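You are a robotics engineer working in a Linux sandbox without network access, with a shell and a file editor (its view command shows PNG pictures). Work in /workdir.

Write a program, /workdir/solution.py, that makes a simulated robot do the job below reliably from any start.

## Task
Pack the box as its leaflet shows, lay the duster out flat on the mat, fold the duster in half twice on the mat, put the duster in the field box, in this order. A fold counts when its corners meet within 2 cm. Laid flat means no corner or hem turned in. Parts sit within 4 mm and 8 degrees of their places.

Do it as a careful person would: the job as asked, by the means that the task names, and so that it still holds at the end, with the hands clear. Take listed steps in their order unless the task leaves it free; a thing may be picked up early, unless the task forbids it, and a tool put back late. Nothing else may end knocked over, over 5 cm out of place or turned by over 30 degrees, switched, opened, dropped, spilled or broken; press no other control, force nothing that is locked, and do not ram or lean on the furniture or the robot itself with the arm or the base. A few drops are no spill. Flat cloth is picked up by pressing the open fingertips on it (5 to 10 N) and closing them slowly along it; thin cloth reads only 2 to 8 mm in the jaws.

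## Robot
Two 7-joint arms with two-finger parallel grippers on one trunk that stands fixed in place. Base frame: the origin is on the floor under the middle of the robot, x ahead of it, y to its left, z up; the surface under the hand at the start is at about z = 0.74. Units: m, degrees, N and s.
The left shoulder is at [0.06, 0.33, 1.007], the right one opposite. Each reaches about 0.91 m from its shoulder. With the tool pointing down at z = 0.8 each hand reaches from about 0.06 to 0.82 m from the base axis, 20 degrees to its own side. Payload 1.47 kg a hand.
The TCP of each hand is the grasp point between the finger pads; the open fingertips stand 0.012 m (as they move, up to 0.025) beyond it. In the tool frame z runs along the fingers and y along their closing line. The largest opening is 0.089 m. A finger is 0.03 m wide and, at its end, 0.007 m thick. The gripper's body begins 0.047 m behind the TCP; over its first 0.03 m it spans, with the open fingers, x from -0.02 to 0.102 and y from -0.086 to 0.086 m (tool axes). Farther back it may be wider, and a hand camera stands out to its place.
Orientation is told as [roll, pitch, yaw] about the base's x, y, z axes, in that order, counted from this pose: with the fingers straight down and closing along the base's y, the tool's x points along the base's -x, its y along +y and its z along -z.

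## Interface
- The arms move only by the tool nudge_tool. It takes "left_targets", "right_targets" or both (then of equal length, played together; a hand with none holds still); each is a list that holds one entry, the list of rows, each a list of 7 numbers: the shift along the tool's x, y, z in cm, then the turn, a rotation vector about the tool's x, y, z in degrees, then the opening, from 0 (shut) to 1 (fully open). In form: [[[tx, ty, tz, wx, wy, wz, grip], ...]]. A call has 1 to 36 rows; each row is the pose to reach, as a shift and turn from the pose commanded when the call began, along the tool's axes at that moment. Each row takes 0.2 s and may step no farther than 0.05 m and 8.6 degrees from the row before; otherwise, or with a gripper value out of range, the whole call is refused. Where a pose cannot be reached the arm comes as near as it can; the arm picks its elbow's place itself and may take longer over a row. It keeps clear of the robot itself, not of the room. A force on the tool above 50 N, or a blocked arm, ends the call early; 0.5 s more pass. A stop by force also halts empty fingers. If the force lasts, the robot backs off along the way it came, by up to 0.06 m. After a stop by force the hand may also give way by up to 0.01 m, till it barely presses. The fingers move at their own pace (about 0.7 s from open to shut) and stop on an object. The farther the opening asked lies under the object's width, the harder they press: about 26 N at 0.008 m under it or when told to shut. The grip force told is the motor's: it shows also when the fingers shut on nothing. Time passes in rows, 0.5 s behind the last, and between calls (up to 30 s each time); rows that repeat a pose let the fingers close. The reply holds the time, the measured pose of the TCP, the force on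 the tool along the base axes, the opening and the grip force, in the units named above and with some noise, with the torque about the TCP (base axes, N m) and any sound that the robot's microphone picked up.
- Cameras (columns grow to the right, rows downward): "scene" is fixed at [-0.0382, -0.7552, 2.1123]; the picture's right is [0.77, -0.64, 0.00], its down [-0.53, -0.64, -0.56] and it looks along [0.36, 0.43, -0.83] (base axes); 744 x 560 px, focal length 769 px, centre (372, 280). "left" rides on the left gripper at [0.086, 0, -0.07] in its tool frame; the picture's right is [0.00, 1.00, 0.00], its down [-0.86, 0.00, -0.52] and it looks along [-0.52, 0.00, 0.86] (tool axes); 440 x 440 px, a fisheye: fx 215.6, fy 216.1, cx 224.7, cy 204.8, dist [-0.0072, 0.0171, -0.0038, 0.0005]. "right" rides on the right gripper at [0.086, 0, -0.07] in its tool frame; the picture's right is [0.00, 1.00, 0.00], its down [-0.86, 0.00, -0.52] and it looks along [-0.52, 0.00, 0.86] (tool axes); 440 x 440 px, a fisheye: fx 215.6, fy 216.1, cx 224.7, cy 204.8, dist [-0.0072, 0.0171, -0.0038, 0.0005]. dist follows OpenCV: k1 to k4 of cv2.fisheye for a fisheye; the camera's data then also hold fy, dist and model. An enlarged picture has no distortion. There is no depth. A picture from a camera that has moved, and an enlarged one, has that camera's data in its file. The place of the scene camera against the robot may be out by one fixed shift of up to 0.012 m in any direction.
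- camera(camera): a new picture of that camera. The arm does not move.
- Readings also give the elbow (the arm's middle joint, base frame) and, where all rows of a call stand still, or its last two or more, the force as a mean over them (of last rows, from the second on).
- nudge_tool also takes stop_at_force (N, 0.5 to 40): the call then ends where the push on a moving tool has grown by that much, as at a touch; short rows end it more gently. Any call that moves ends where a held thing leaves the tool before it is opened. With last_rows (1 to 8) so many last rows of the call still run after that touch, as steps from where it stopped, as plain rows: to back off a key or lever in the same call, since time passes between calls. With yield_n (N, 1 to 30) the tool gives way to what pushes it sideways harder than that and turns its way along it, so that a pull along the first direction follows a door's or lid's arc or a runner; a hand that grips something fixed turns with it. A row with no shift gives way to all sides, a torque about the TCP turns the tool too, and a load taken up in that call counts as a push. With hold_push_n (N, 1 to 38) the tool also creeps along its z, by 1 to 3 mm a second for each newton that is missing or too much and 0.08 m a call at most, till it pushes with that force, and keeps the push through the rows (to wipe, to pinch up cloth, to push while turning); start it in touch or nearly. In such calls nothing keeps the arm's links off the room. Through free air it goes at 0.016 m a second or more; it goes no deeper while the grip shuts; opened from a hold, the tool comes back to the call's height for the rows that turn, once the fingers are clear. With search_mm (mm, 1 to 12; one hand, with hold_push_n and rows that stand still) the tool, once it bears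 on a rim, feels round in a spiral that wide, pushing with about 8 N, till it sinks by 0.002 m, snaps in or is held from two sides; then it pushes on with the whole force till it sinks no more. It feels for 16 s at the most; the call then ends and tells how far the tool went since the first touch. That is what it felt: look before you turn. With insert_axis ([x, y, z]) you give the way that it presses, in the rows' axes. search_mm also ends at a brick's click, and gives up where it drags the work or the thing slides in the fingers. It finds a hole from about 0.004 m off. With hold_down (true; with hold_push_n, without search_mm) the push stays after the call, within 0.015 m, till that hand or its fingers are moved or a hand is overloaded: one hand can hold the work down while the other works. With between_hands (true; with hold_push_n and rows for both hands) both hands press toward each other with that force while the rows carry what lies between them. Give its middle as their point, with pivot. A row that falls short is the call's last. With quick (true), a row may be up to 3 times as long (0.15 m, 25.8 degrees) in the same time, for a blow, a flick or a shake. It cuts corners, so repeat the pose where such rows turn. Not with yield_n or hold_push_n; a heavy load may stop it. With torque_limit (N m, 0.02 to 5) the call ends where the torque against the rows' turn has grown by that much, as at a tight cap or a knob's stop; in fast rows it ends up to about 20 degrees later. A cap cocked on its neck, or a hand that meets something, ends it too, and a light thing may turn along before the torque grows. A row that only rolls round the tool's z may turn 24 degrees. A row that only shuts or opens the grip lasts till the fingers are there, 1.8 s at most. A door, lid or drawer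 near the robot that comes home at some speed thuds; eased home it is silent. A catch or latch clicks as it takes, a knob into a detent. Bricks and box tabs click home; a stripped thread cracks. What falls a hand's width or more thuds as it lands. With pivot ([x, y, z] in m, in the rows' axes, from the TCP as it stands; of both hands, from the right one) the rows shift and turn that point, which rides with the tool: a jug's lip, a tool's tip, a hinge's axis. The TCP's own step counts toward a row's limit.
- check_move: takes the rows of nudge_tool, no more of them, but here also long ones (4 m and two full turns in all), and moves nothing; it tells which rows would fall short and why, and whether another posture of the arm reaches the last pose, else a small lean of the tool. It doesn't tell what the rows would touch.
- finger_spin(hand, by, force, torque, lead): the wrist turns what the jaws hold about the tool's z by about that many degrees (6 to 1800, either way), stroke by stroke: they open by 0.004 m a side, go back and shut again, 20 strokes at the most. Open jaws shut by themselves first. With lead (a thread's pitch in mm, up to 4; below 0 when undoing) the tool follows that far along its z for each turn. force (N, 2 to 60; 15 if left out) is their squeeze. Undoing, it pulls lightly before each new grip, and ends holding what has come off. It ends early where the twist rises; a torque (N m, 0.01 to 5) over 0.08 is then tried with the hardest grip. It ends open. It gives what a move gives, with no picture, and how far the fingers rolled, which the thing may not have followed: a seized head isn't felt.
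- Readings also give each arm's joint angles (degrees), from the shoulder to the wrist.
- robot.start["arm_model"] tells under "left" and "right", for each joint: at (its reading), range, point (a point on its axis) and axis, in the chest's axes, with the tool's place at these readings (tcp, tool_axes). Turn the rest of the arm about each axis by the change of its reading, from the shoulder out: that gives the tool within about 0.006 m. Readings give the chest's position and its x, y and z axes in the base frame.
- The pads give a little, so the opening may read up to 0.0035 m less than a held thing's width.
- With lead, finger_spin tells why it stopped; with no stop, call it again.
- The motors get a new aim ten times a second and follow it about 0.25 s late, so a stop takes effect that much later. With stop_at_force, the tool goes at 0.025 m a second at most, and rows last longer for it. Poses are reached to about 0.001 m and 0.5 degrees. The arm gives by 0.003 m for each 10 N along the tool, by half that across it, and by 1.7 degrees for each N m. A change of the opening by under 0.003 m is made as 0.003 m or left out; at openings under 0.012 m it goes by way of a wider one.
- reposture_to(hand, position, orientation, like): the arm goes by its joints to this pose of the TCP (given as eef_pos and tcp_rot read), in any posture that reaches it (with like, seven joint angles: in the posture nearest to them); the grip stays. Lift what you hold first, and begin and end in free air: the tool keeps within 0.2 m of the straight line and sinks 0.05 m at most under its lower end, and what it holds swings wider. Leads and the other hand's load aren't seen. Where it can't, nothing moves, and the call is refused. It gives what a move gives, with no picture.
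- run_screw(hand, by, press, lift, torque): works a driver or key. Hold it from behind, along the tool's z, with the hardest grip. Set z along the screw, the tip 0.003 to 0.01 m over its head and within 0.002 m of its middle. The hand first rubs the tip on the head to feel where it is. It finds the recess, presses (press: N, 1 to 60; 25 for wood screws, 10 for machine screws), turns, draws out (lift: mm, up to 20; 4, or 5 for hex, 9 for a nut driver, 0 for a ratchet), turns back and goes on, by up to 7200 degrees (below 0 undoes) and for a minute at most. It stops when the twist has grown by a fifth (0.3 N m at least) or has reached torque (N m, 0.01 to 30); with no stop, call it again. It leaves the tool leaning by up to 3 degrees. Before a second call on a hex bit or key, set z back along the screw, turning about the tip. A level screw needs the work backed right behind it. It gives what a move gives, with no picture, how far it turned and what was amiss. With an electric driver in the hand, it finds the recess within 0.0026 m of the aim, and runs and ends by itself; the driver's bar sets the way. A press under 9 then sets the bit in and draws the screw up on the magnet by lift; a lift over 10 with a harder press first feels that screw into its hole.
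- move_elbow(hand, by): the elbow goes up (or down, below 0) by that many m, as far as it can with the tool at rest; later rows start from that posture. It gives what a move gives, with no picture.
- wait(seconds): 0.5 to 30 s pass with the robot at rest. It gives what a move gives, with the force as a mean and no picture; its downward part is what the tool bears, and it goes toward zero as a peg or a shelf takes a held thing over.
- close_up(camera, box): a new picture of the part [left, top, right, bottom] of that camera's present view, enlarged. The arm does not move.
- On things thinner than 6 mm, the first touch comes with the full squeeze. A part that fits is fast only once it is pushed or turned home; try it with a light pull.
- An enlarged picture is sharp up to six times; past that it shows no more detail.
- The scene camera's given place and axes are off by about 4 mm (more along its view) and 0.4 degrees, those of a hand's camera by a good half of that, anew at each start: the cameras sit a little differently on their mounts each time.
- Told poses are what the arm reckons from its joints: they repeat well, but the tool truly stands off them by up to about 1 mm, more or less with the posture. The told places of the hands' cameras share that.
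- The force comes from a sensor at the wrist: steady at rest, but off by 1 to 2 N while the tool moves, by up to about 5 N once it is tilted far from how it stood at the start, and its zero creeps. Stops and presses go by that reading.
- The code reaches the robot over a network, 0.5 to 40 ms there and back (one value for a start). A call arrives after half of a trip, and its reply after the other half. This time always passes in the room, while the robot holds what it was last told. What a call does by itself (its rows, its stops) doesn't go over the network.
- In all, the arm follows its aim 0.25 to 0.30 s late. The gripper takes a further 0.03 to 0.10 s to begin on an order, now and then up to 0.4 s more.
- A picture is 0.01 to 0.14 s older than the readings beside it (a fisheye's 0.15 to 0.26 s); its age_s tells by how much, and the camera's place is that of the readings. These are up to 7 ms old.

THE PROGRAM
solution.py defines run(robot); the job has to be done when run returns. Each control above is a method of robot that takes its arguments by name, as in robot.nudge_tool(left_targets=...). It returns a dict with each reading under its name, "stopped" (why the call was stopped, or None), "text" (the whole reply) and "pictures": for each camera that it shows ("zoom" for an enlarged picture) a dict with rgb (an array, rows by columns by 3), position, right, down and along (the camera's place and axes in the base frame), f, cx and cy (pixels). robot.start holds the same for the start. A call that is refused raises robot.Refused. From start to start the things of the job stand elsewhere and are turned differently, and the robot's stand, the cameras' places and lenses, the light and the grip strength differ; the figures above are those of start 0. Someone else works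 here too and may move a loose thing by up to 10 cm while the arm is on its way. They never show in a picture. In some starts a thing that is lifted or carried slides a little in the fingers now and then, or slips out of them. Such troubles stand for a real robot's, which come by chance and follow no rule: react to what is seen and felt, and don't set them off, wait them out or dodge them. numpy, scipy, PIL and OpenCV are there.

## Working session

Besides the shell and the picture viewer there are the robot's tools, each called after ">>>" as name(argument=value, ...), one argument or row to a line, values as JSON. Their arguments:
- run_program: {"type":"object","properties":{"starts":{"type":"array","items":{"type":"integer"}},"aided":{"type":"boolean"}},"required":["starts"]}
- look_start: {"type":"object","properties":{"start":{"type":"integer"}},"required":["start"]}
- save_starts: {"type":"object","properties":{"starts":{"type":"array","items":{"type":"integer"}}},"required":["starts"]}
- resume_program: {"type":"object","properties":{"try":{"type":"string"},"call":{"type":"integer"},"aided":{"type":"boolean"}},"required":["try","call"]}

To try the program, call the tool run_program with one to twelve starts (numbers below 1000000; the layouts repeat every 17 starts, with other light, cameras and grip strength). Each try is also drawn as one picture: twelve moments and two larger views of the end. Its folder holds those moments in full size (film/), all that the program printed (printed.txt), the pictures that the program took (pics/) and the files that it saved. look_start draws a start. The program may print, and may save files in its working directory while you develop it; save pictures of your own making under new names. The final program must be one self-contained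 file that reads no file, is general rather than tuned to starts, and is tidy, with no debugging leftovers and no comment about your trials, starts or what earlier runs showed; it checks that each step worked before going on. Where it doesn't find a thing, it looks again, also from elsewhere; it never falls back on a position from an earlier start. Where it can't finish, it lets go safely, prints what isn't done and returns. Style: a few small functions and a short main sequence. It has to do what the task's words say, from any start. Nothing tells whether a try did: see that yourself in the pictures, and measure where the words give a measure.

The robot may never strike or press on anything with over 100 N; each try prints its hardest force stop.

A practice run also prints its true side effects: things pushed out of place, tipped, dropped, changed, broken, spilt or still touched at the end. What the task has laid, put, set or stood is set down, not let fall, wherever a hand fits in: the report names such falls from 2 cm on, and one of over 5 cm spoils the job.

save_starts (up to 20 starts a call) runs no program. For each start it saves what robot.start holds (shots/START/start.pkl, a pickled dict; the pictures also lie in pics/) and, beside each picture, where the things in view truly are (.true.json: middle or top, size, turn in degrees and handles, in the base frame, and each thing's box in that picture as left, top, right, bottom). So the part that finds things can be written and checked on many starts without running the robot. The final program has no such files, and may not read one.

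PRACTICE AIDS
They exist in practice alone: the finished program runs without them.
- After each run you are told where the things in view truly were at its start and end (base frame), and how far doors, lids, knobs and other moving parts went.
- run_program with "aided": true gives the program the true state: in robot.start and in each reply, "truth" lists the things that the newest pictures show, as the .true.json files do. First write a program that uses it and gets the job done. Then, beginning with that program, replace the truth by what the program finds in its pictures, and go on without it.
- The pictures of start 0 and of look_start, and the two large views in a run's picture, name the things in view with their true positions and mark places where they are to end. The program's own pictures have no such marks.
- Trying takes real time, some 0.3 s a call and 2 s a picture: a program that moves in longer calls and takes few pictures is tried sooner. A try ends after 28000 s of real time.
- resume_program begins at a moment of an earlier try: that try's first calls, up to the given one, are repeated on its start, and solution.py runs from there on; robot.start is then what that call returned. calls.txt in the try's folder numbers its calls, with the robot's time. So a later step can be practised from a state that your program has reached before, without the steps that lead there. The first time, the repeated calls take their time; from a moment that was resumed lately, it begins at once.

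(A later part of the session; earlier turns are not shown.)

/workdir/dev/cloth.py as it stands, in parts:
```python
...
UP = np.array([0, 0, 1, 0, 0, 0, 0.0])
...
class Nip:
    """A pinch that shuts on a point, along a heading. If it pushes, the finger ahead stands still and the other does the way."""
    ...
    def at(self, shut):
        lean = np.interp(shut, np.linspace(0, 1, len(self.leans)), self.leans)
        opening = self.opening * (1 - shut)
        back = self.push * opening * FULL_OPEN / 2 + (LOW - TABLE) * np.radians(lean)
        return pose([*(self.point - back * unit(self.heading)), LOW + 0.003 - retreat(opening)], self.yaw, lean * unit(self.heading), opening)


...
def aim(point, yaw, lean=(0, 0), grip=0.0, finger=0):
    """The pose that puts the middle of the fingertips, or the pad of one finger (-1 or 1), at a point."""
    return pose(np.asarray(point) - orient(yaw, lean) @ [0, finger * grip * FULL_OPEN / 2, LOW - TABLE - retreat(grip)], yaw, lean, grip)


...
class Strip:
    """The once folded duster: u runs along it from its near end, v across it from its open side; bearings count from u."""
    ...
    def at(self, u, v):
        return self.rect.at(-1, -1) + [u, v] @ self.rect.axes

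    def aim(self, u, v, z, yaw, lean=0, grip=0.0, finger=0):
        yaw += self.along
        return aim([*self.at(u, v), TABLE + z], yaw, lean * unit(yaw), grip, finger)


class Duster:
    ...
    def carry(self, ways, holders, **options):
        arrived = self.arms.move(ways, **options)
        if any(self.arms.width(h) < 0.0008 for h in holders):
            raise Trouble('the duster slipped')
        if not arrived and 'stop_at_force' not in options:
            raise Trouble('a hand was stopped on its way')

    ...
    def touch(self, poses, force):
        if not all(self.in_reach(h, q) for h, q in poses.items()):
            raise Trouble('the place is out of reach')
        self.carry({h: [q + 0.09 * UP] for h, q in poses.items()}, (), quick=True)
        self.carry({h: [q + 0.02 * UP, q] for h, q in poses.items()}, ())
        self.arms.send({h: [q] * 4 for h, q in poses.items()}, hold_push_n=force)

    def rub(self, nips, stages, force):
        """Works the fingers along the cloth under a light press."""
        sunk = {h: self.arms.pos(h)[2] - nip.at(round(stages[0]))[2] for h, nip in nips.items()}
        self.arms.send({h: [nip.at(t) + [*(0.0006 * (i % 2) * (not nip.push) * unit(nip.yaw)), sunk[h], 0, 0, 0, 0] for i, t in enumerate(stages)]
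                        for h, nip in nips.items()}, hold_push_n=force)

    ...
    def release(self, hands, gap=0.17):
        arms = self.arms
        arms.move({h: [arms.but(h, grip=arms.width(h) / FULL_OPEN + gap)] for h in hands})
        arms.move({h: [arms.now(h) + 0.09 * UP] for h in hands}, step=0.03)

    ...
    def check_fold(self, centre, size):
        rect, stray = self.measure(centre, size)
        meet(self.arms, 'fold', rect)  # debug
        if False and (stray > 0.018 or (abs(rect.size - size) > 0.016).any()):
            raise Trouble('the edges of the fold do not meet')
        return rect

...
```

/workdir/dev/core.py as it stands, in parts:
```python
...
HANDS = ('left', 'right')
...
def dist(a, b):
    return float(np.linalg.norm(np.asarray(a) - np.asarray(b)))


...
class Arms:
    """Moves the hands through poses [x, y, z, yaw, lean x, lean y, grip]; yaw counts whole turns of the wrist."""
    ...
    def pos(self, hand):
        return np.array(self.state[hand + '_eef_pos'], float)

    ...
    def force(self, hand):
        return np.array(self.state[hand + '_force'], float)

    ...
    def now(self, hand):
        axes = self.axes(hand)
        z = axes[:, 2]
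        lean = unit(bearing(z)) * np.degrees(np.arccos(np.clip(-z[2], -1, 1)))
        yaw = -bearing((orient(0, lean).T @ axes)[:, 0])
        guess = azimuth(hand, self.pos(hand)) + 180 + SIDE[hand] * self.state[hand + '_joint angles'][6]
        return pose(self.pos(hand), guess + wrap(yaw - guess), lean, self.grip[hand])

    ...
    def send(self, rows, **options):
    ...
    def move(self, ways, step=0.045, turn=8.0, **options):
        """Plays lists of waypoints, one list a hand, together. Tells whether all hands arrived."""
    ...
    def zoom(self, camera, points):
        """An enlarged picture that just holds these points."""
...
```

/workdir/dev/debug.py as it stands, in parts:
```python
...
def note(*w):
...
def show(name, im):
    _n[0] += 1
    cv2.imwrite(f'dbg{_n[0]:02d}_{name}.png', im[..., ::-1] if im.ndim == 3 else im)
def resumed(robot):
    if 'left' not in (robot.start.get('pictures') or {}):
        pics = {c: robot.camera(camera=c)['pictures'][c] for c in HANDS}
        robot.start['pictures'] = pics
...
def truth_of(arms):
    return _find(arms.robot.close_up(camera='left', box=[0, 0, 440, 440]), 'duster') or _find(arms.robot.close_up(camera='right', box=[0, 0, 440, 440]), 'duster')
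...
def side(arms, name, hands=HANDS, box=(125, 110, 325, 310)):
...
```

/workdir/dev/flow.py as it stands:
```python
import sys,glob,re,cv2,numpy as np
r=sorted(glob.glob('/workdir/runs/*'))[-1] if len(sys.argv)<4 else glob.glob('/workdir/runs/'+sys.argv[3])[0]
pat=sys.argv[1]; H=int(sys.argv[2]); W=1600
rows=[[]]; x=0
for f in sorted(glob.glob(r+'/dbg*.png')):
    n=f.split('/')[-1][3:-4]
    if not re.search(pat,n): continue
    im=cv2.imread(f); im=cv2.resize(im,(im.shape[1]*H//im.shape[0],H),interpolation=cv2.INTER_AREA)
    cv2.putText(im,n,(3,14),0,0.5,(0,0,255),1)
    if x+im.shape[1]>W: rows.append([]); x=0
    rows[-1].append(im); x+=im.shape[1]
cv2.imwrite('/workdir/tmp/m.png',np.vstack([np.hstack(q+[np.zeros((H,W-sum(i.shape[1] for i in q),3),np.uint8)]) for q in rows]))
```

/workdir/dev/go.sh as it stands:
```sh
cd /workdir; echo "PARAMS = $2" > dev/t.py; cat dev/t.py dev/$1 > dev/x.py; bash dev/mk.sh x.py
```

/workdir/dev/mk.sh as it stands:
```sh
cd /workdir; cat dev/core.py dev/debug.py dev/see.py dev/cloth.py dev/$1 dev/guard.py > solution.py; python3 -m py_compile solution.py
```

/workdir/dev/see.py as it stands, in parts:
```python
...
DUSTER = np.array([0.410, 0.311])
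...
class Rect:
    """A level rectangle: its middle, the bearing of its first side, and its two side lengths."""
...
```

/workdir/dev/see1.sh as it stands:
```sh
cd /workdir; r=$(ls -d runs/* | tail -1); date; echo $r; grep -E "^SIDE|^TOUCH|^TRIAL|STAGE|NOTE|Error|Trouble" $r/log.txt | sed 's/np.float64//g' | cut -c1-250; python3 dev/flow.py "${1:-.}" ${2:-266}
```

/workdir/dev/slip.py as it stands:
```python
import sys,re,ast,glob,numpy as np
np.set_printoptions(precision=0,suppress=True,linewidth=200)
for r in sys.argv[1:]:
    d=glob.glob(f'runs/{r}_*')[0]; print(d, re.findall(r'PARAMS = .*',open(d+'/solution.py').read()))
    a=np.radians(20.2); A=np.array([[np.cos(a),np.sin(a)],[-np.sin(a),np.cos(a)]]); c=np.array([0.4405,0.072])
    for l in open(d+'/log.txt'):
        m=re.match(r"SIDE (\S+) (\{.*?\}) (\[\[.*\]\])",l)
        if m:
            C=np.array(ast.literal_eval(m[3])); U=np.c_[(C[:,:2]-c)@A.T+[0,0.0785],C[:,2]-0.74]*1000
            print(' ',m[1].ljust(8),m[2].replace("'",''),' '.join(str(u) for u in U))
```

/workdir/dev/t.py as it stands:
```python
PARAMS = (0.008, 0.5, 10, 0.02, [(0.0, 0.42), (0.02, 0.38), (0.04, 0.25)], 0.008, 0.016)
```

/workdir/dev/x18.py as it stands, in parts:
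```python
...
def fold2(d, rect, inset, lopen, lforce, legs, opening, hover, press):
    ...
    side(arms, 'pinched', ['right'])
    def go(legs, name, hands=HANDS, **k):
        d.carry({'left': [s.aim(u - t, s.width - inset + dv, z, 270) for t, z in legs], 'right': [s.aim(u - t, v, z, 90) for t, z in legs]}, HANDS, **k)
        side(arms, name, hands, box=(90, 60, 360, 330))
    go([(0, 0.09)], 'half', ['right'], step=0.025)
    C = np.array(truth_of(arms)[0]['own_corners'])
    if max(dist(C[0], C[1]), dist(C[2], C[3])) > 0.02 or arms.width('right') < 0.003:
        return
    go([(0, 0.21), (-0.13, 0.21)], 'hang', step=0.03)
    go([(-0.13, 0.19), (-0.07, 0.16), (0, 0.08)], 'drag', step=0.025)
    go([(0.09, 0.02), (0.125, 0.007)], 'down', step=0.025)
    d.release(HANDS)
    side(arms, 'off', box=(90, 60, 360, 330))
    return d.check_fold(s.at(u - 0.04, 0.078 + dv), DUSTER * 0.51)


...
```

View /workdir/tmp/m.png

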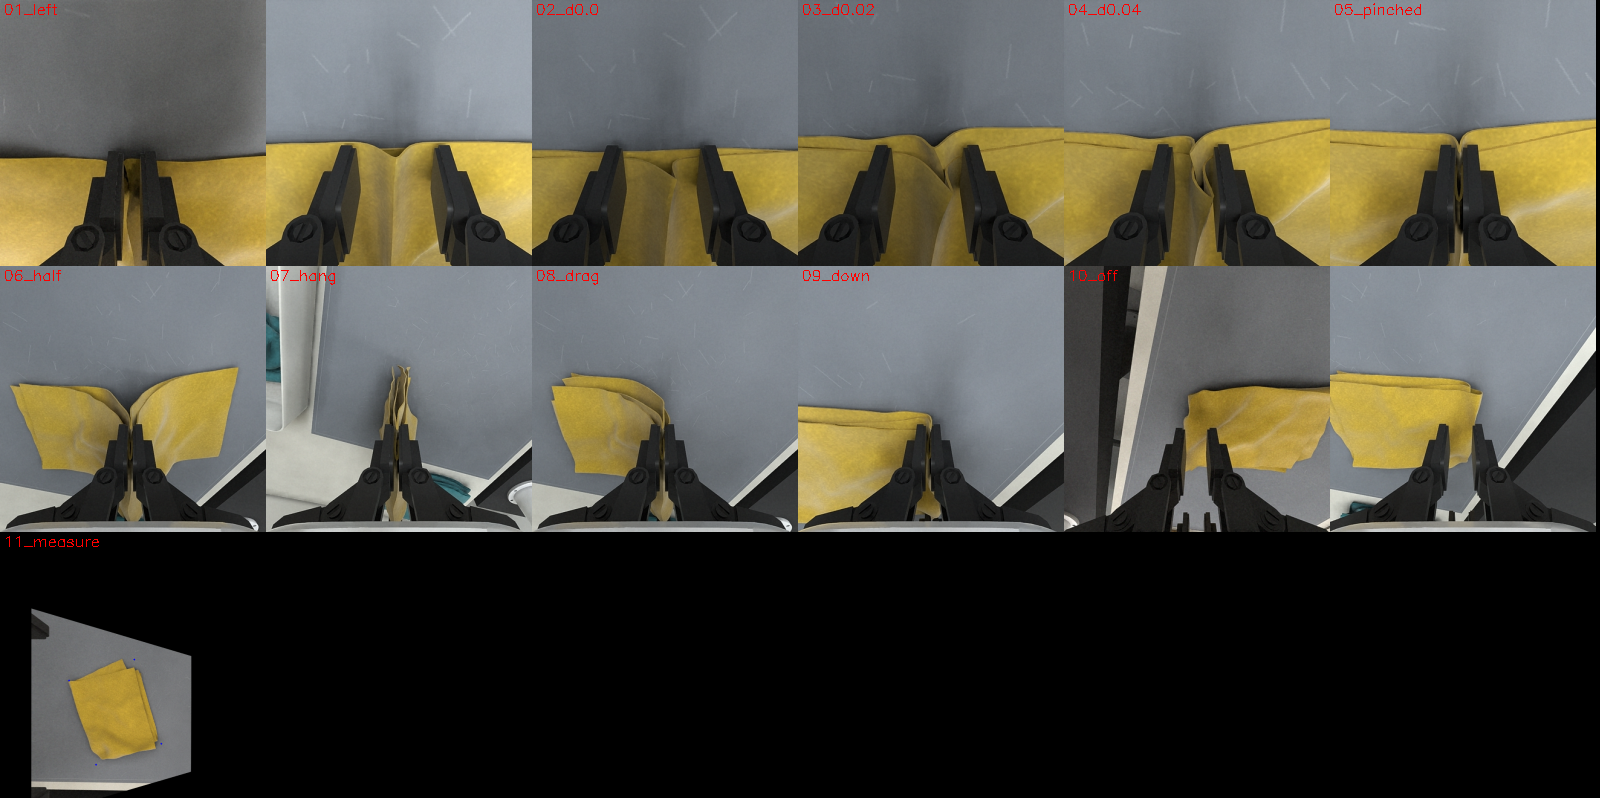

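```bash
cd /workdir; bash dev/go.sh x19.py "(0.002, 0.5, 10, 0.012, [(0.0, 0.42), (0.02, 0.38), (0.035, 0.3), (0.05, 0.2)], 0.008, 0.016)"
```

```text
(no output)
```

>>> resume_program(
  try="020_start4",
  call=83,
  aided=true,
)

```text
start 4: the program ran to its end; ended at 198 s after 40 calls; force stops 0; side effects: none; picture: runs/047_start4/film.png
truly, at the start (base frame, m): flight pack middle [0.573, -0.399, 0.795], turned -76.0 degrees; flight pack middle [0.629, -0.392, 0.795], turned -90.0 degrees; glue bottle middle [0.649, -0.498, 0.791], turned 60.0 degrees; propeller tube middle [0.657, -0.307, 0.807], turned -171.0 degrees; cell checker middle [0.582, -0.488, 0.778], turned 131.0 degrees; duster middle [0.688, 0.021, 0.763], its own corners [[0.624, 0.107, 0.741], [0.597, 0.017, 0.748], [0.799, -0.068, 0.741], [0.64, 0.078, 0.784]], 18% lying open; mat top [0.482, 0.024, 0.74], turned -90.0 degrees; field box top [0.343, -0.421, 0.746], turned -90.0 degrees; field box middle [0.375, -0.421, 0.763], turned -90.0 degrees; field box leaflet middle [0.861, -0.318, 0.873], turned -95.0 degrees; teal t-shirt middle [0.881, 0.114, 0.779], its own corners (two of the hem, then the upper outer ends) [[0.8, 0.119, 0.746], [0.876, 0.137, 0.745], [0.897, 0.015, 0.745], [0.82, 0.187, 0.747]], the middle of its top edge [0.973, 0.061, 0.746], 17% lying open; laundry tub middle [0.872, 0.104, 0.782], turned -90.0 degrees; folded teal t-shirt middle [0.378, 0.461, 0.771], turned -89.0 degrees; folded teal t-shirt middle [0.376, 0.453, 0.75], turned -91.0 degrees
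truly, at the end (base frame, m): flight pack middle [0.573, -0.399, 0.795], turned -76.0 degrees; flight pack middle [0.629, -0.392, 0.795], turned -90.0 degrees; glue bottle middle [0.649, -0.498, 0.791], turned 60.0 degrees; propeller tube middle [0.657, -0.307, 0.807], turned -171.0 degrees; cell checker middle [0.582, -0.488, 0.778], turned 131.0 degrees; duster middle [0.381, 0.093, 0.746], its own corners [[0.505, 0.049, 0.747], [0.49, 0.036, 0.751], [0.487, 0.046, 0.741], [0.497, 0.057, 0.743]], 26% lying open; mat top [0.482, 0.024, 0.74], turned -90.0 degrees; field box top [0.343, -0.421, 0.746], turned -90.0 degrees; field box middle [0.375, -0.421, 0.763], turned -90.0 degrees
```

```bash
cd /workdir; bash dev/see1.sh . 266 | grep -v SIDE; python3 dev/slip.py $(ls runs | tail -1 | cut -c1-3)
```

```text
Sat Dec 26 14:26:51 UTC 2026
runs/047_start4
  NOTE ['right hand out of reach, approached as far as the arm can: row 10 (row 10: the arm is stretched; short by 0.004 m and 0.0 degrees)']
STAGE fold 198 s [0.217 0.158] d [12, 14, 15, 19, 20, 23] top 0.772 open 0.26
runs/047_start4 ['PARAMS = (0.002, 0.5, 10, 0.012, [(0.0, 0.42), (0.02, 0.38), (0.035, 0.3), (0.05, 0.2)], 0.008, 0.016)']
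  left     {left: 0.002, right: 0.0376} [206.  22.   4.] [197.  18.   8.] [-197.   19.    7.] [-195.   22.    1.]
  d0.0     {left: 0.002, right: 0.0376} [206.  22.   4.] [196.  18.   8.] [-195.   18.    7.] [-195.   23.    1.]
  d0.02    {left: 0.002, right: 0.0344} [196.  22.   4.] [186.  21.   8.] [-183.   18.    6.] [-183.   22.    1.]
  d0.035   {left: 0.002, right: 0.026} [189.  29.   4.] [179.  28.   8.] [-173.   21.    6.] [-176.   25.    1.]
  d0.05    {left: 0.002, right: 0.0159} [182.  36.   4.] [172.  34.   8.] [-166.   28.    6.] [-169.   31.    1.]
  pinched  {left: 0.002, right: 0.0044} [176.  33.   4.] [158.  29.   8.] [-162.   25.    6.] [-169.   31.    1.]
  half     {left: 0.002, right: 0.0044} [137.  36.   4.] [120.  32.   7.] [-121.   27.    7.] [-132.   32.    1.]
  hang     {left: 0.002, right: 0.0044} [155.  53.  14.] [171.  43.  32.] [134.  42.  32.] [157.  49.  17.]
  drag     {left: 0.002, right: 0.0044} [141.  41.   3.] [127.  35.   9.] [97. 36.  1.] [124.  47.   1.]
  down     {left: 0.002, right: 0.0044} [52. 34.  7.] [33. 27. 11.] [35. 38.  1.] [47. 45.  3.]
  off      {left: 0.0172, right: 0.0192} [53. 35.  7.] [34. 28. 11.] [35. 38.  1.] [48. 45.  3.]
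```

View /workdir/tmp/m.png

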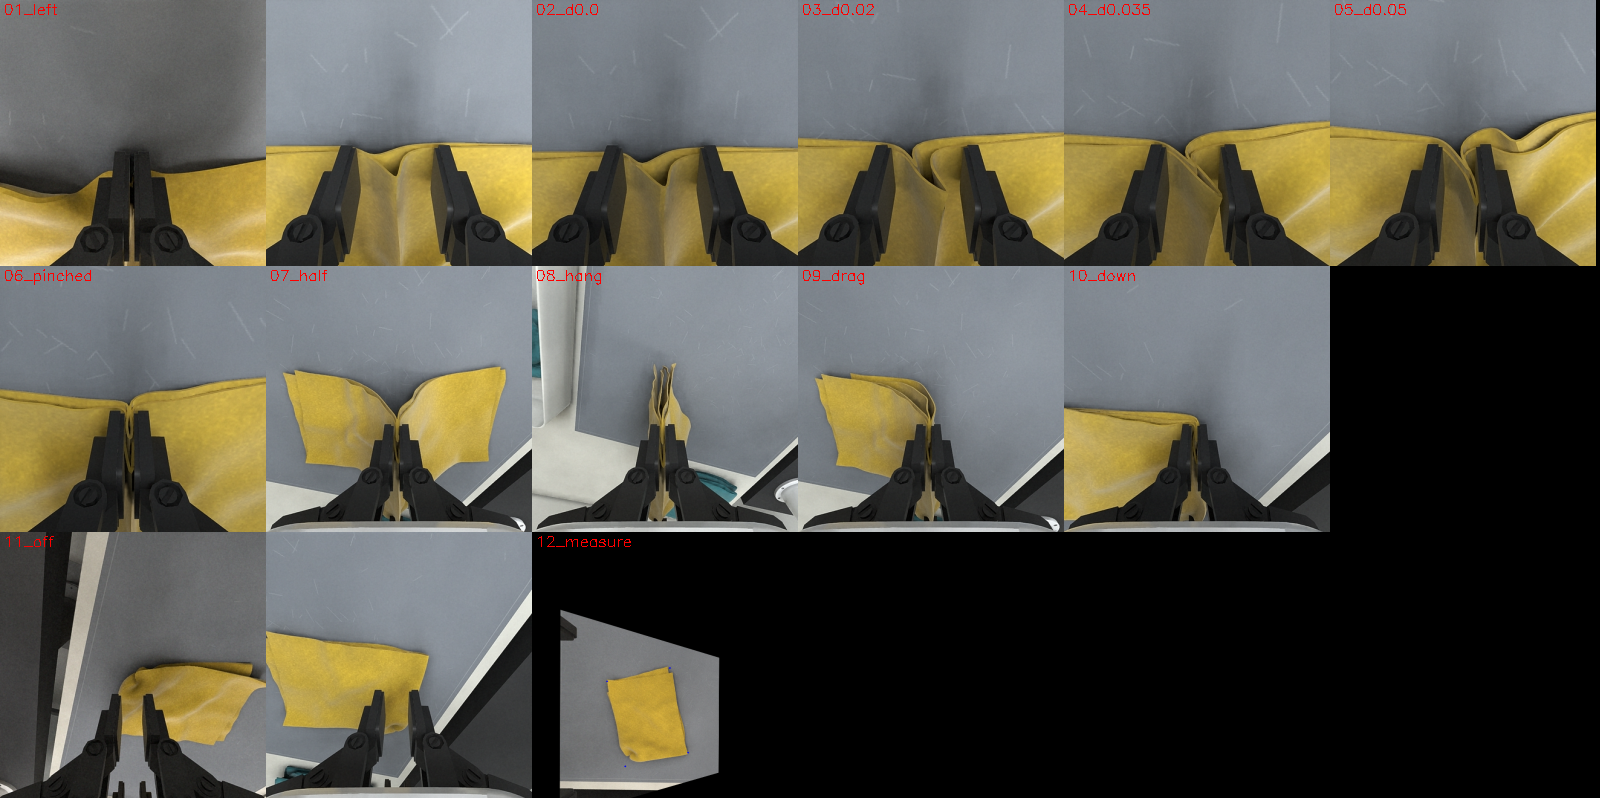

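```bash
cd /workdir; python3 - <<'E'
s=open('dev/x18.py').read()
s=s.replace("""    go([(0, 0.21), (-0.13, 0.21)], 'hang', step=0.03)
    go([(-0.13, 0.19), (-0.07, 0.16), (0, 0.08)], 'drag', step=0.025)
    go([(0.09, 0.02), (0.125, 0.007)], 'down', step=0.025)""","""    go([(0, 0.19), (-0.14, 0.19)], 'hang', ['right'], step=0.03)
    go([(-0.14, 0.175), (-0.06, 0.135), (0.0, 0.09)], 'drag', ['right'], step=0.025)
    go([(0.09, 0.025), (0.125, 0.008)], 'down', ['right'], step=0.025)""")
open('dev/x18.py','w').write(s)
E
bash dev/go.sh x18.py "(0.004, 0.5, 10, [(0.0, 0.015), (0.03, 0.015), (0.055, 0.015)], 0.55, 0.012, 0)"
```

```text
(no output)
```

>>> resume_program(
  try="020_start4",
  call=83,
  aided=true,
)

```text
start 4: the program ran to its end; ended at 195 s after 23 calls; force stops 0; side effects: pit cloth is still touched; picture: runs/048_start4/film.png
truly, at the start (base frame, m): flight pack middle [0.573, -0.399, 0.795], turned -76.0 degrees; flight pack middle [0.629, -0.392, 0.795], turned -90.0 degrees; glue bottle middle [0.649, -0.498, 0.791], turned 60.0 degrees; propeller tube middle [0.657, -0.307, 0.807], turned -171.0 degrees; cell checker middle [0.582, -0.488, 0.778], turned 131.0 degrees; duster middle [0.688, 0.021, 0.763], its own corners [[0.624, 0.107, 0.741], [0.597, 0.017, 0.748], [0.799, -0.068, 0.741], [0.64, 0.078, 0.784]], 18% lying open; mat top [0.482, 0.024, 0.74], turned -90.0 degrees; field box top [0.343, -0.421, 0.746], turned -90.0 degrees; field box middle [0.375, -0.421, 0.763], turned -90.0 degrees; field box leaflet middle [0.861, -0.318, 0.873], turned -95.0 degrees; teal t-shirt middle [0.881, 0.114, 0.779], its own corners (two of the hem, then the upper outer ends) [[0.8, 0.119, 0.746], [0.876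, 0.137, 0.745], [0.897, 0.015, 0.745], [0.82, 0.187, 0.747]], the middle of its top edge [0.973, 0.061, 0.746], 17% lying open; laundry tub middle [0.872, 0.104, 0.782], turned -90.0 degrees; folded teal t-shirt middle [0.378, 0.461, 0.771], turned -89.0 degrees; folded teal t-shirt middle [0.376, 0.453, 0.75], turned -91.0 degrees
truly, at the end (base frame, m): flight pack middle [0.573, -0.399, 0.795], turned -76.0 degrees; flight pack middle [0.629, -0.392, 0.795], turned -90.0 degrees; glue bottle middle [0.649, -0.498, 0.791], turned 60.0 degrees; propeller tube middle [0.657, -0.307, 0.807], turned -171.0 degrees; cell checker middle [0.582, -0.488, 0.778], turned 131.0 degrees; duster middle [0.427, 0.107, 0.778], its own corners [[0.569, 0.06, 0.743], [0.55, 0.051, 0.746], [0.371, -0.024, 0.747], [0.359, -0.021, 0.741]], 33% lying open; mat top [0.482, 0.024, 0.74], turned -90.0 degrees; folded teal t-shirt middle [0.378, 0.461, 0.771], turned -89.0 degrees; folded teal t-shirt middle [0.376, 0.453, 0.75], turned -91.0 degrees; laundry tub middle [0.872, 0.104, 0.782], turned -90.0 degrees; teal t-shirt middle [0.881, 0.114, 0.779], its own corners (two of the hem, then the upper outer ends) [[0.8, 0.119, 0.746], [0.876, 0.137, 0.745], [0.897, 0.015, 0.745], [0.82, 0.187, 0.747]], the middle of its top edge [0.973, 0.061, 0.746], 17% lying open
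```

```bash
cd /workdir; bash dev/see1.sh . 266 | grep -v SIDE; python3 dev/slip.py $(ls runs | tail -1 | cut -c1-3)
```

```text
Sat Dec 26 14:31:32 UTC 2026
runs/048_start4
runs/048_start4 ['PARAMS = (0.004, 0.5, 10, [(0.0, 0.015), (0.03, 0.015), (0.055, 0.015)], 0.55, 0.012, 0)']
  left     {left: 0.0044, right: 0.0788} [208.  15.   4.] [197.  10.   8.] [-198.   16.    6.] [-194.   20.    1.]
  d0.0     {left: 0.002, right: 0.0788} [203.  19.   4.] [191.  15.   8.] [-195.   15.    6.] [-193.   19.    1.]
  d0.03    {left: 0.002, right: 0.0788} [186.  21.   4.] [174.  19.   8.] [-174.   15.    7.] [-174.   18.    1.]
  d0.055   {left: 0.002, right: 0.0788} [171.  29.   4.] [158.  29.   8.] [-155.   18.    7.] [-156.   22.    1.]
  before   {left: 0.002, right: 0.0484} [170.  30.   4.] [158.  29.   8.] [-154.   18.    7.] [-155.   21.    1.]
  pinched  {left: 0.002, right: 0.006} [156.  24.   3.] [135.  21.   7.] [-143.   14.    6.] [-153.   21.    1.]
  half     {left: 0.002, right: 0.0044} [116.  23.   3.] [96. 21.  6.] [-98.  12.   6.] [-109.   19.    1.]
```

View /workdir/tmp/m.png

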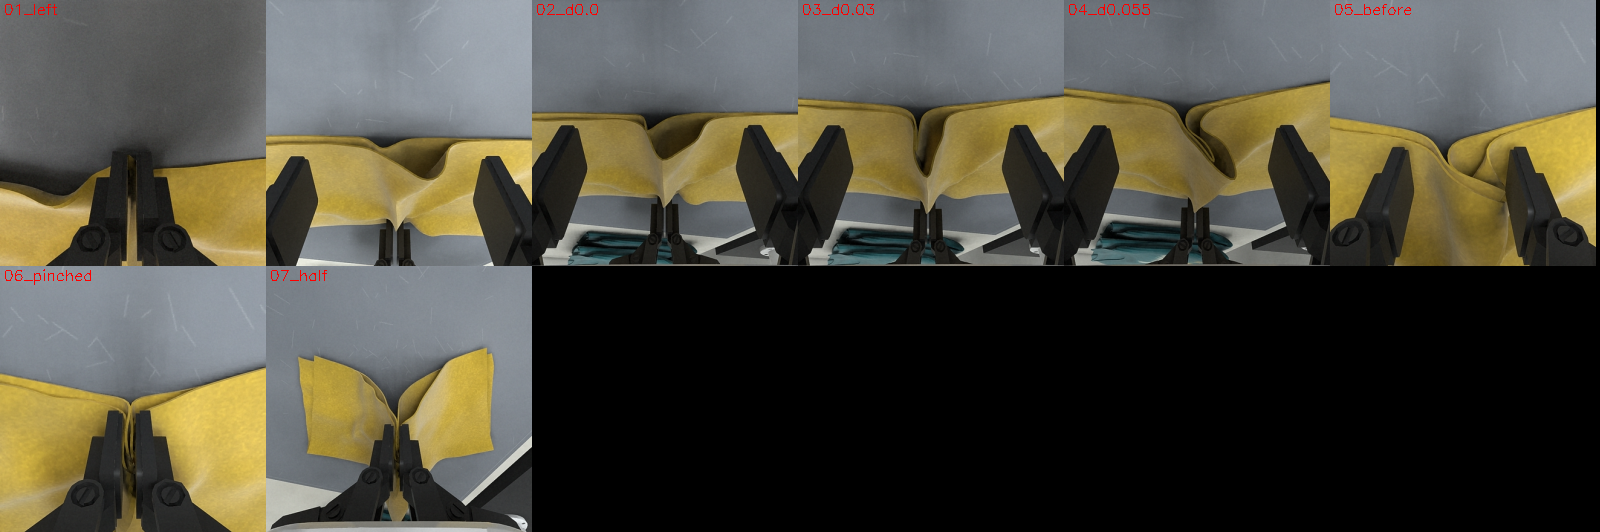

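```bash
cd /workdir; cat > dev/x20.py <<'E'


CAP = 999
def fold2(d, rect, inset, rise, lap, opening, force):
    arms = d.arms
    s = Strip(rect)
    u = s.length / 2
    left = Nip(s.at(u, s.width - inset), s.along, s.along + 270, opening)
    out = Nip(s.at(u, -0.024), s.along, s.along + 90, opening)
    right = Nip(s.at(u, lap - 0.015), s.along, s.along + 90, opening)
    d.carry({'left': [left.at(0) + 0.09 * UP], 'right': [out.at(0) + 0.09 * UP]}, (), quick=True)
    d.touch({'right': out.at(0)}, 2.5)
    side(arms, 'out', ['right'])
    dz = arms.pos('right')[2] - out.at(0)[2] + rise
    note('TOUCH', arms.pos('right')[2], arms.force('right'))
    arms.move({'right': [out.at(0) + dz * UP, right.at(0) + dz * UP]}, step=0.005)
    side(arms, 'in', ['right'])
    arms.move({'left': [left.at(0) + 0.02 * UP, left.at(0)]})
    nips = {'left': left, 'right': right}
    arms.send({'left': [left.at(0)] * 4, 'right': [arms.now('right')] * 4}, hold_push_n=force)
    side(arms, 'pressed', ['right'])
    d.rub(nips, np.r_[np.linspace(0.1, 1, 10), 1], force)
    side(arms, 'pinched')
    def go(legs, name, hands=HANDS, **k):
        d.carry({'left': [s.aim(u - t, s.width - inset, z, 270) for t, z in legs], 'right': [s.aim(u - t, lap - 0.015, z, 90) for t, z in legs]}, HANDS, **k)
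        side(arms, name, hands, box=(90, 60, 360, 330))
    go([(0, 0.09)], 'half', ['right'], step=0.025)
    C = np.array(truth_of(arms)[0]['own_corners'])
    if max(dist(C[0], C[1]), dist(C[2], C[3])) > 0.03:
        return
    go([(0, 0.2), (-0.13, 0.2)], 'hang', ['right'], step=0.03)
    go([(-0.13, 0.185), (-0.05, 0.14), (0.01, 0.09)], 'drag', ['right'], step=0.025)
    go([(0.1, 0.025), (0.135, 0.008)], 'down', ['right'], step=0.025)
    d.release(HANDS)
    side(arms, 'off', box=(90, 60, 360, 330))
    return d.check_fold(s.at(u - 0.04, 0.078), DUSTER * 0.51)


def run(robot):
    resumed(robot)
    arms = Arms(robot)
    d = Duster(arms, [0.482, 0.024])
    fold2(d, Rect(0.4405, 0.072, 20.2, 0.416, 0.157), *PARAMS)
E
sed -i 's/grep -E "^SIDE|^TOUCH/grep -E "^SIDE|^TOUCH/' dev/see1.sh; bash dev/go.sh x20.py "(0.008, 0.003, 0.014, 0.5, 7)"
```

```text
(no output)
```

>>> resume_program(
  try="020_start4",
  call=83,
  aided=true,
)

```text
start 4: the program ran to its end; ended at 195 s after 35 calls; force stops 0; side effects: none; picture: runs/049_start4/film.png
truly, at the start (base frame, m): flight pack middle [0.573, -0.399, 0.795], turned -76.0 degrees; flight pack middle [0.629, -0.392, 0.795], turned -90.0 degrees; glue bottle middle [0.649, -0.498, 0.791], turned 60.0 degrees; propeller tube middle [0.657, -0.307, 0.807], turned -171.0 degrees; cell checker middle [0.582, -0.488, 0.778], turned 131.0 degrees; duster middle [0.688, 0.021, 0.763], its own corners [[0.624, 0.107, 0.741], [0.597, 0.017, 0.748], [0.799, -0.068, 0.741], [0.64, 0.078, 0.784]], 18% lying open; mat top [0.482, 0.024, 0.74], turned -90.0 degrees; field box top [0.343, -0.421, 0.746], turned -90.0 degrees; field box middle [0.375, -0.421, 0.763], turned -90.0 degrees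; field box leaflet middle [0.861, -0.318, 0.873], turned -95.0 degrees; teal t-shirt middle [0.881, 0.114, 0.779], its own corners (two of the hem, then the upper outer ends) [[0.8, 0.119, 0.746], [0.876, 0.137, 0.745], [0.897, 0.015, 0.745], [0.82, 0.187, 0.747]], the middle of its top edge [0.973, 0.061, 0.746], 17% lying open; laundry tub middle [0.872, 0.104, 0.782], turned -90.0 degrees; folded teal t-shirt middle [0.378, 0.461, 0.771], turned -89.0 degrees; folded teal t-shirt middle [0.376, 0.453, 0.75], turned -91.0 degrees
truly, at the end (base frame, m): flight pack middle [0.573, -0.399, 0.795], turned -76.0 degrees; flight pack middle [0.629, -0.392, 0.795], turned -90.0 degrees; glue bottle middle [0.649, -0.498, 0.791], turned 60.0 degrees; propeller tube middle [0.657, -0.307, 0.807], turned -171.0 degrees; cell checker middle [0.582, -0.488, 0.778], turned 131.0 degrees; duster middle [0.395, 0.054, 0.745], its own corners [[0.521, 0.017, 0.743], [0.511, 0.009, 0.749], [0.499, -0.005, 0.741], [0.513, 0.02, 0.741]], 27% lying open; mat top [0.482, 0.024, 0.74], turned -90.0 degrees; field box top [0.343, -0.421, 0.746], turned -90.0 degrees; field box middle [0.375, -0.421, 0.763], turned -90.0 degrees
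```

```bash
cd /workdir; bash dev/see1.sh . 266 | grep -v SIDE; python3 dev/slip.py $(ls runs | tail -1 | cut -c1-3)
```

```text
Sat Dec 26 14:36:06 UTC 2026
runs/049_start4
TOUCH 0.7636 [-0.5 -0.8  2.9]
STAGE fold 195 s [0.212 0.162] d [8, 13, 14, 20, 28, 31] top 0.764 open 0.27
runs/049_start4 ['PARAMS = (0.008, 0.003, 0.014, 0.5, 7)']
  out      {left: 0.0448, right: 0.0444} [212.   4.   2.] [208.   1.   5.] [-207.    0.    5.] [-200.    5.    1.]
  in       {left: 0.0448, right: 0.0444} [211.   3.   3.] [205.  -1.   7.] [-205.   -0.    6.] [-199.    5.    1.]
  pressed  {left: 0.0452, right: 0.0448} [211.   3.   3.] [205.  -1.   7.] [-205.    1.    6.] [-199.    6.    1.]
  pinched  {left: 0.0044, right: 0.0027} [195.   5.   3.] [189.   2.   7.] [-188.    4.    6.] [-183.    8.    1.]
  half     {left: 0.002, right: 0.0027} [154.   3.   3.] [148.   1.   6.] [-152.   -2.    7.] [-149.    2.    1.]
  hang     {left: 0.002, right: 0.0027} [145.   5.   6.] [169.  -4.  24.] [116. -11.  26.] [143.   9.  10.]
  drag     {left: 0.002, right: 0.0027} [116.  -1.   4.] [112.  -4.  21.] [102.  -9.   1.] [111.   7.   3.]
  down     {left: 0.002, right: 0.0027} [56. -1.  3.] [45. -4.  9.] [ 28. -14.   1.] [50.  6.  1.]
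  off      {left: 0.0172, right: 0.0176} [57. -1.  3.] [44. -5.  9.] [ 28. -14.   1.] [50.  5.  1.]
```

View /workdir/tmp/m.png

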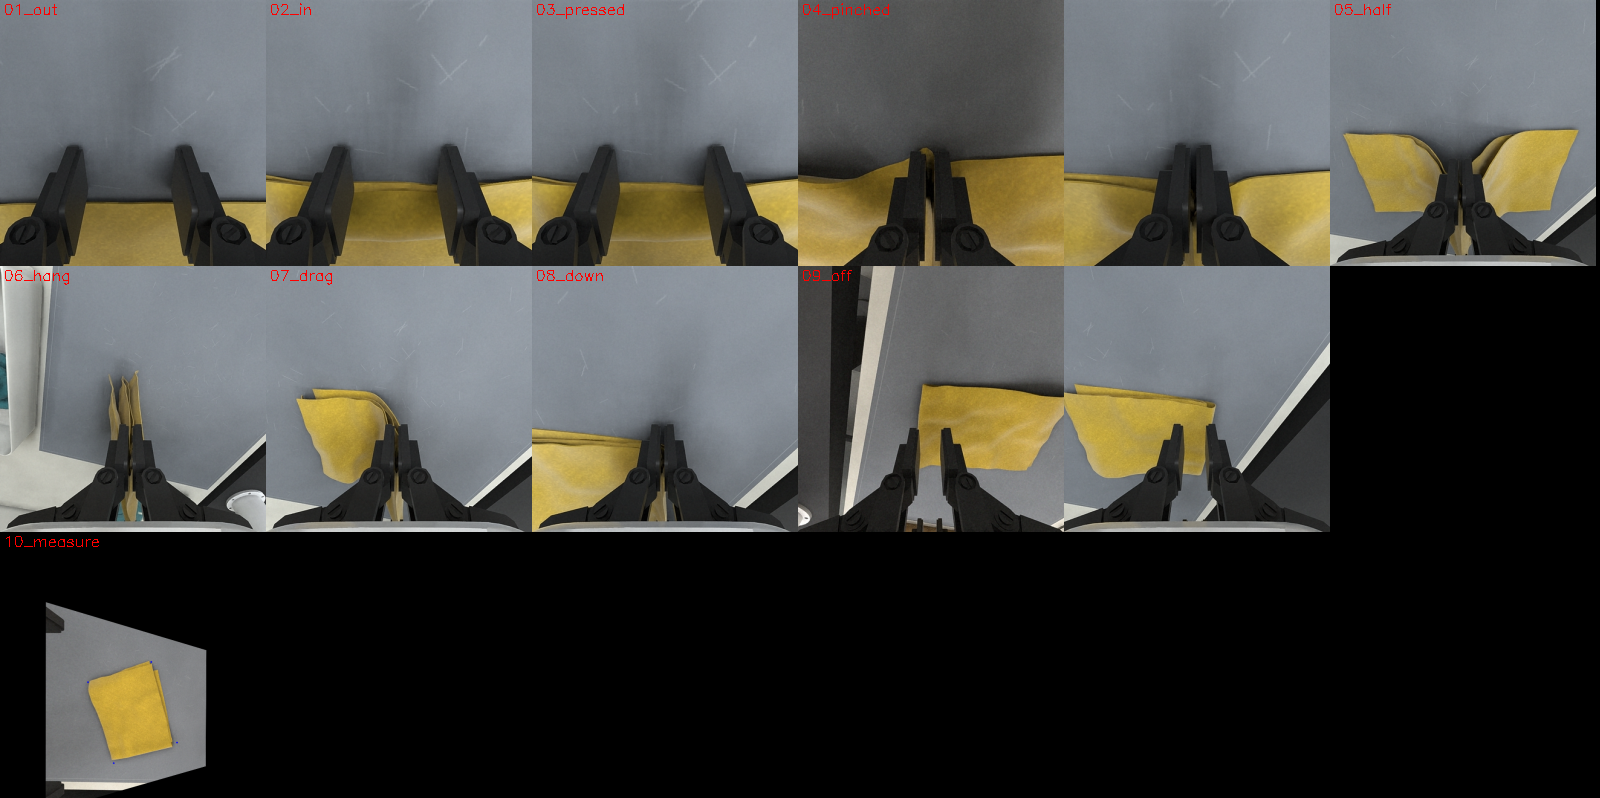

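```bash
cd /workdir; python3 dev/flow.py '04_|05_|06_|09_' 530
```

```text
(no output)
```

View /workdir/tmp/m.png

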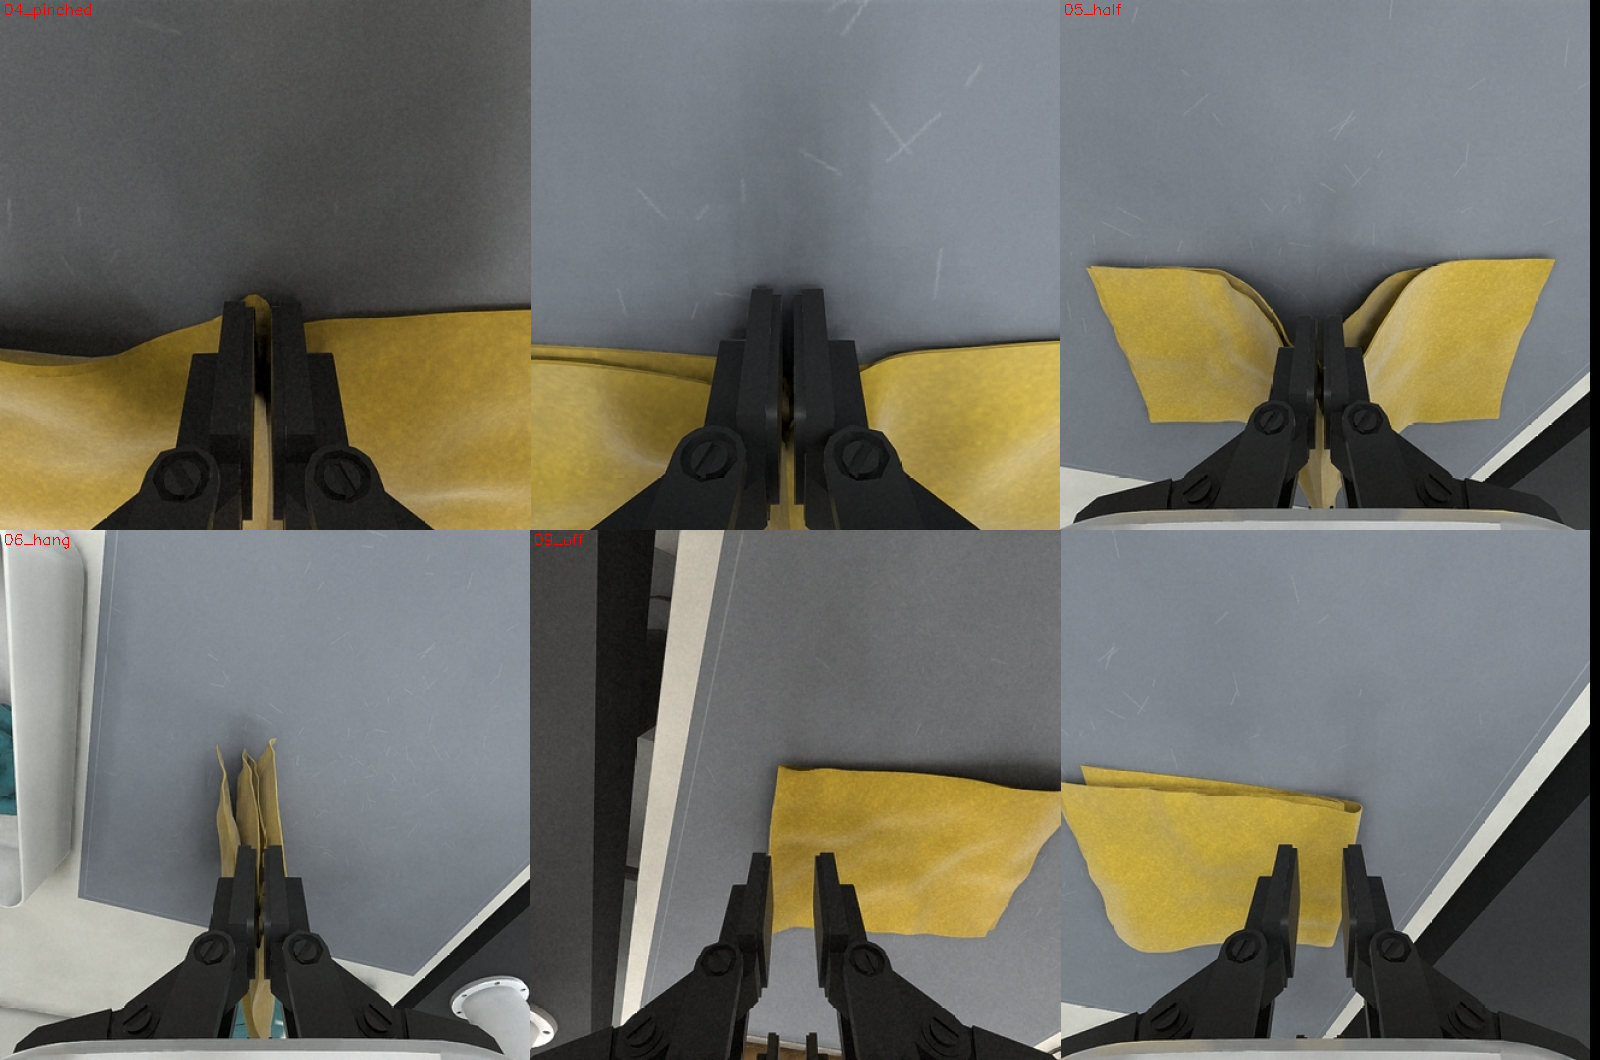

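```bash
cd /workdir; python3 - <<'E'
s=open('dev/x20.py').read()
a=s.index("    go([(0, 0.09)], 'half'"); b=s.index("\n\ndef run")
s=s[:a]+"""    go([(0, 0.09), (0, 0.22)], 'hang', ['right'], step=0.025)
    for dz, dv, lean, rlean in ((0, 0.006, 0, 0), (0.015, 0.006, 0, 0), (0.03, 0.004, 0, 0), (0.0, 0.006, -15, 0), (0, 0.006, -15, -20), (0, 0.012, 0, 0)):
        d.carry({'left': [s.aim(u, s.width - inset, 0.22, 270, lean)], 'right': [s.aim(u, lap - 0.015 - dv, 0.22 + dz, 90, rlean)]}, (), step=0.008)
        side(arms, f'{dz}_{dv}_{lean}_{rlean}', ['right'], box=(90, 90, 360, 360))
        note('TOUCH', arms.force('left'), arms.force('right'))
    show('scene', arms.zoom('scene', [[*s.at(u + a, b), z] for a in (-0.1, 0.1) for b in (-0.03, 0.18) for z in (0.74, 1.0)])['rgb'])
"""+s[b:]
open('dev/x21.py','w').write(s)
E
bash dev/go.sh x21.py "(0.008, 0.003, 0.014, 0.5, 7)"
```

```text
(no output)
```

>>> resume_program(
  try="020_start4",
  call=83,
  aided=true,
)

```text
start 4: the program ran to its end; ended at 193 s after 30 calls; force stops 0; side effects: pit cloth is still touched; picture: runs/050_start4/film.png
truly, at the start (base frame, m): flight pack middle [0.573, -0.399, 0.795], turned -76.0 degrees; flight pack middle [0.629, -0.392, 0.795], turned -90.0 degrees; glue bottle middle [0.649, -0.498, 0.791], turned 60.0 degrees; propeller tube middle [0.657, -0.307, 0.807], turned -171.0 degrees; cell checker middle [0.582, -0.488, 0.778], turned 131.0 degrees; duster middle [0.688, 0.021, 0.763], its own corners [[0.624, 0.107, 0.741], [0.597, 0.017, 0.748], [0.799, -0.068, 0.741], [0.64, 0.078, 0.784]], 18% lying open; mat top [0.482, 0.024, 0.74], turned -90.0 degrees; field box top [0.343, -0.421, 0.746], turned -90.0 degrees; field box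 middle [0.375, -0.421, 0.763], turned -90.0 degrees; field box leaflet middle [0.861, -0.318, 0.873], turned -95.0 degrees; teal t-shirt middle [0.881, 0.114, 0.779], its own corners (two of the hem, then the upper outer ends) [[0.8, 0.119, 0.746], [0.876, 0.137, 0.745], [0.897, 0.015, 0.745], [0.82, 0.187, 0.747]], the middle of its top edge [0.973, 0.061, 0.746], 17% lying open; laundry tub middle [0.872, 0.104, 0.782], turned -90.0 degrees; folded teal t-shirt middle [0.378, 0.461, 0.771], turned -89.0 degrees; folded teal t-shirt middle [0.376, 0.453, 0.75], turned -91.0 degrees
truly, at the end (base frame, m): flight pack middle [0.573, -0.399, 0.795], turned -76.0 degrees; flight pack middle [0.629, -0.392, 0.795], turned -90.0 degrees; glue bottle middle [0.649, -0.498, 0.791], turned 60.0 degrees; propeller tube middle [0.657, -0.307, 0.807], turned -171.0 degrees; cell checker middle [0.582, -0.488, 0.778], turned 131.0 degrees; duster middle [0.439, 0.07, 0.867], its own corners [[0.455, -0.014, 0.766], [0.489, 0.012, 0.769], [0.442, 0.006, 0.77], [0.455, 0.009, 0.766]], 8% lying open; mat top [0.482, 0.024, 0.74], turned -90.0 degrees; field box top [0.343, -0.421, 0.746], turned -90.0 degrees; folded teal t-shirt middle [0.378, 0.461, 0.771], turned -89.0 degrees; folded teal t-shirt middle [0.376, 0.453, 0.75], turned -91.0 degrees
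EXC KeyError: 'scene'
```

```bash
cd /workdir; bash dev/see1.sh . 266 | grep -v SIDE; python3 dev/slip.py $(ls runs | tail -1 | cut -c1-3)
```

```text
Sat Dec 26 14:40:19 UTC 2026
runs/050_start4
TOUCH 0.7636 [-0.5 -0.8  2.9]
TOUCH [-0.1 -0.3 -0.2] [-0.6 -0.2  0.3]
TOUCH [ 0.  -0.5  0.1] [-0.3  0.3 -0.3]
TOUCH [ 0.1 -0.8  0.1] [-0.7  0.5 -0.2]
TOUCH [ 0.1 -0.3  0. ] [-0.3  0.   0.1]
  NOTE ['right hand out of reach, approached as far as the arm can: row 1 (row 1: the arm would meet the other arm; short by 0.002 m and 6.0 degrees)']
TOUCH [-0.1 -0.4  0. ] [-0.2  0.   0.3]
TOUCH [ 0.2 -0.6 -0.1] [-0.4  0.3  0.2]
KeyError: 'scene'
runs/050_start4 ['PARAMS = (0.008, 0.003, 0.014, 0.5, 7)']
  out      {left: 0.0448, right: 0.0444} [212.   4.   2.] [208.   1.   5.] [-207.    0.    5.] [-200.    5.    1.]
  in       {left: 0.0448, right: 0.0444} [211.   3.   3.] [205.  -1.   7.] [-205.   -0.    6.] [-199.    5.    1.]
  pressed  {left: 0.0452, right: 0.0448} [211.   3.   3.] [205.  -1.   7.] [-205.    1.    6.] [-199.    6.    1.]
  pinched  {left: 0.008, right: 0.0032} [195.   5.   2.] [189.   2.   5.] [-187.    0.    6.] [-181.    5.    1.]
  hang     {left: 0.002, right: 0.0027} [-15.   3.  23.] [35. -6. 40.] [-46.  -2.  44.] [-11.  18.  23.]
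  0_0.006_0_0 {left: 0.002, right: 0.002} [-5. -3. 25.] [24. -2. 34.] [-19.  11.  32.] [-1. 16. 26.]
  0.015_0.006_0_0 {left: 0.002, right: 0.002} [-14. -21.  45.] [ 26. -21.  50.] [-22.  -7.  48.] [-7. -3. 44.]
  0.03_0.004_0_0 {left: 0.002, right: 0.002} [-17. -32.  63.] [ 22. -38.  69.] [-18. -23.  64.] [ -6. -16.  60.]
  0.0_0.006_-15_0 {left: 0.002, right: 0.002} [-17.  -5.  28.] [27.  0. 31.] [-22.  11.  31.] [-8. 17. 27.]
  0_0.006_-15_-20 {left: 0.002, right: 0.002} [-17.  -5.  27.] [24.  0. 30.] [-22.  11.  31.] [-7. 16. 26.]
  0_0.012_0_0 {left: 0.002, right: 0.002} [-16.  -7.  26.] [25.  5. 29.] [-21.  16.  30.] [-8. 14. 26.]
```

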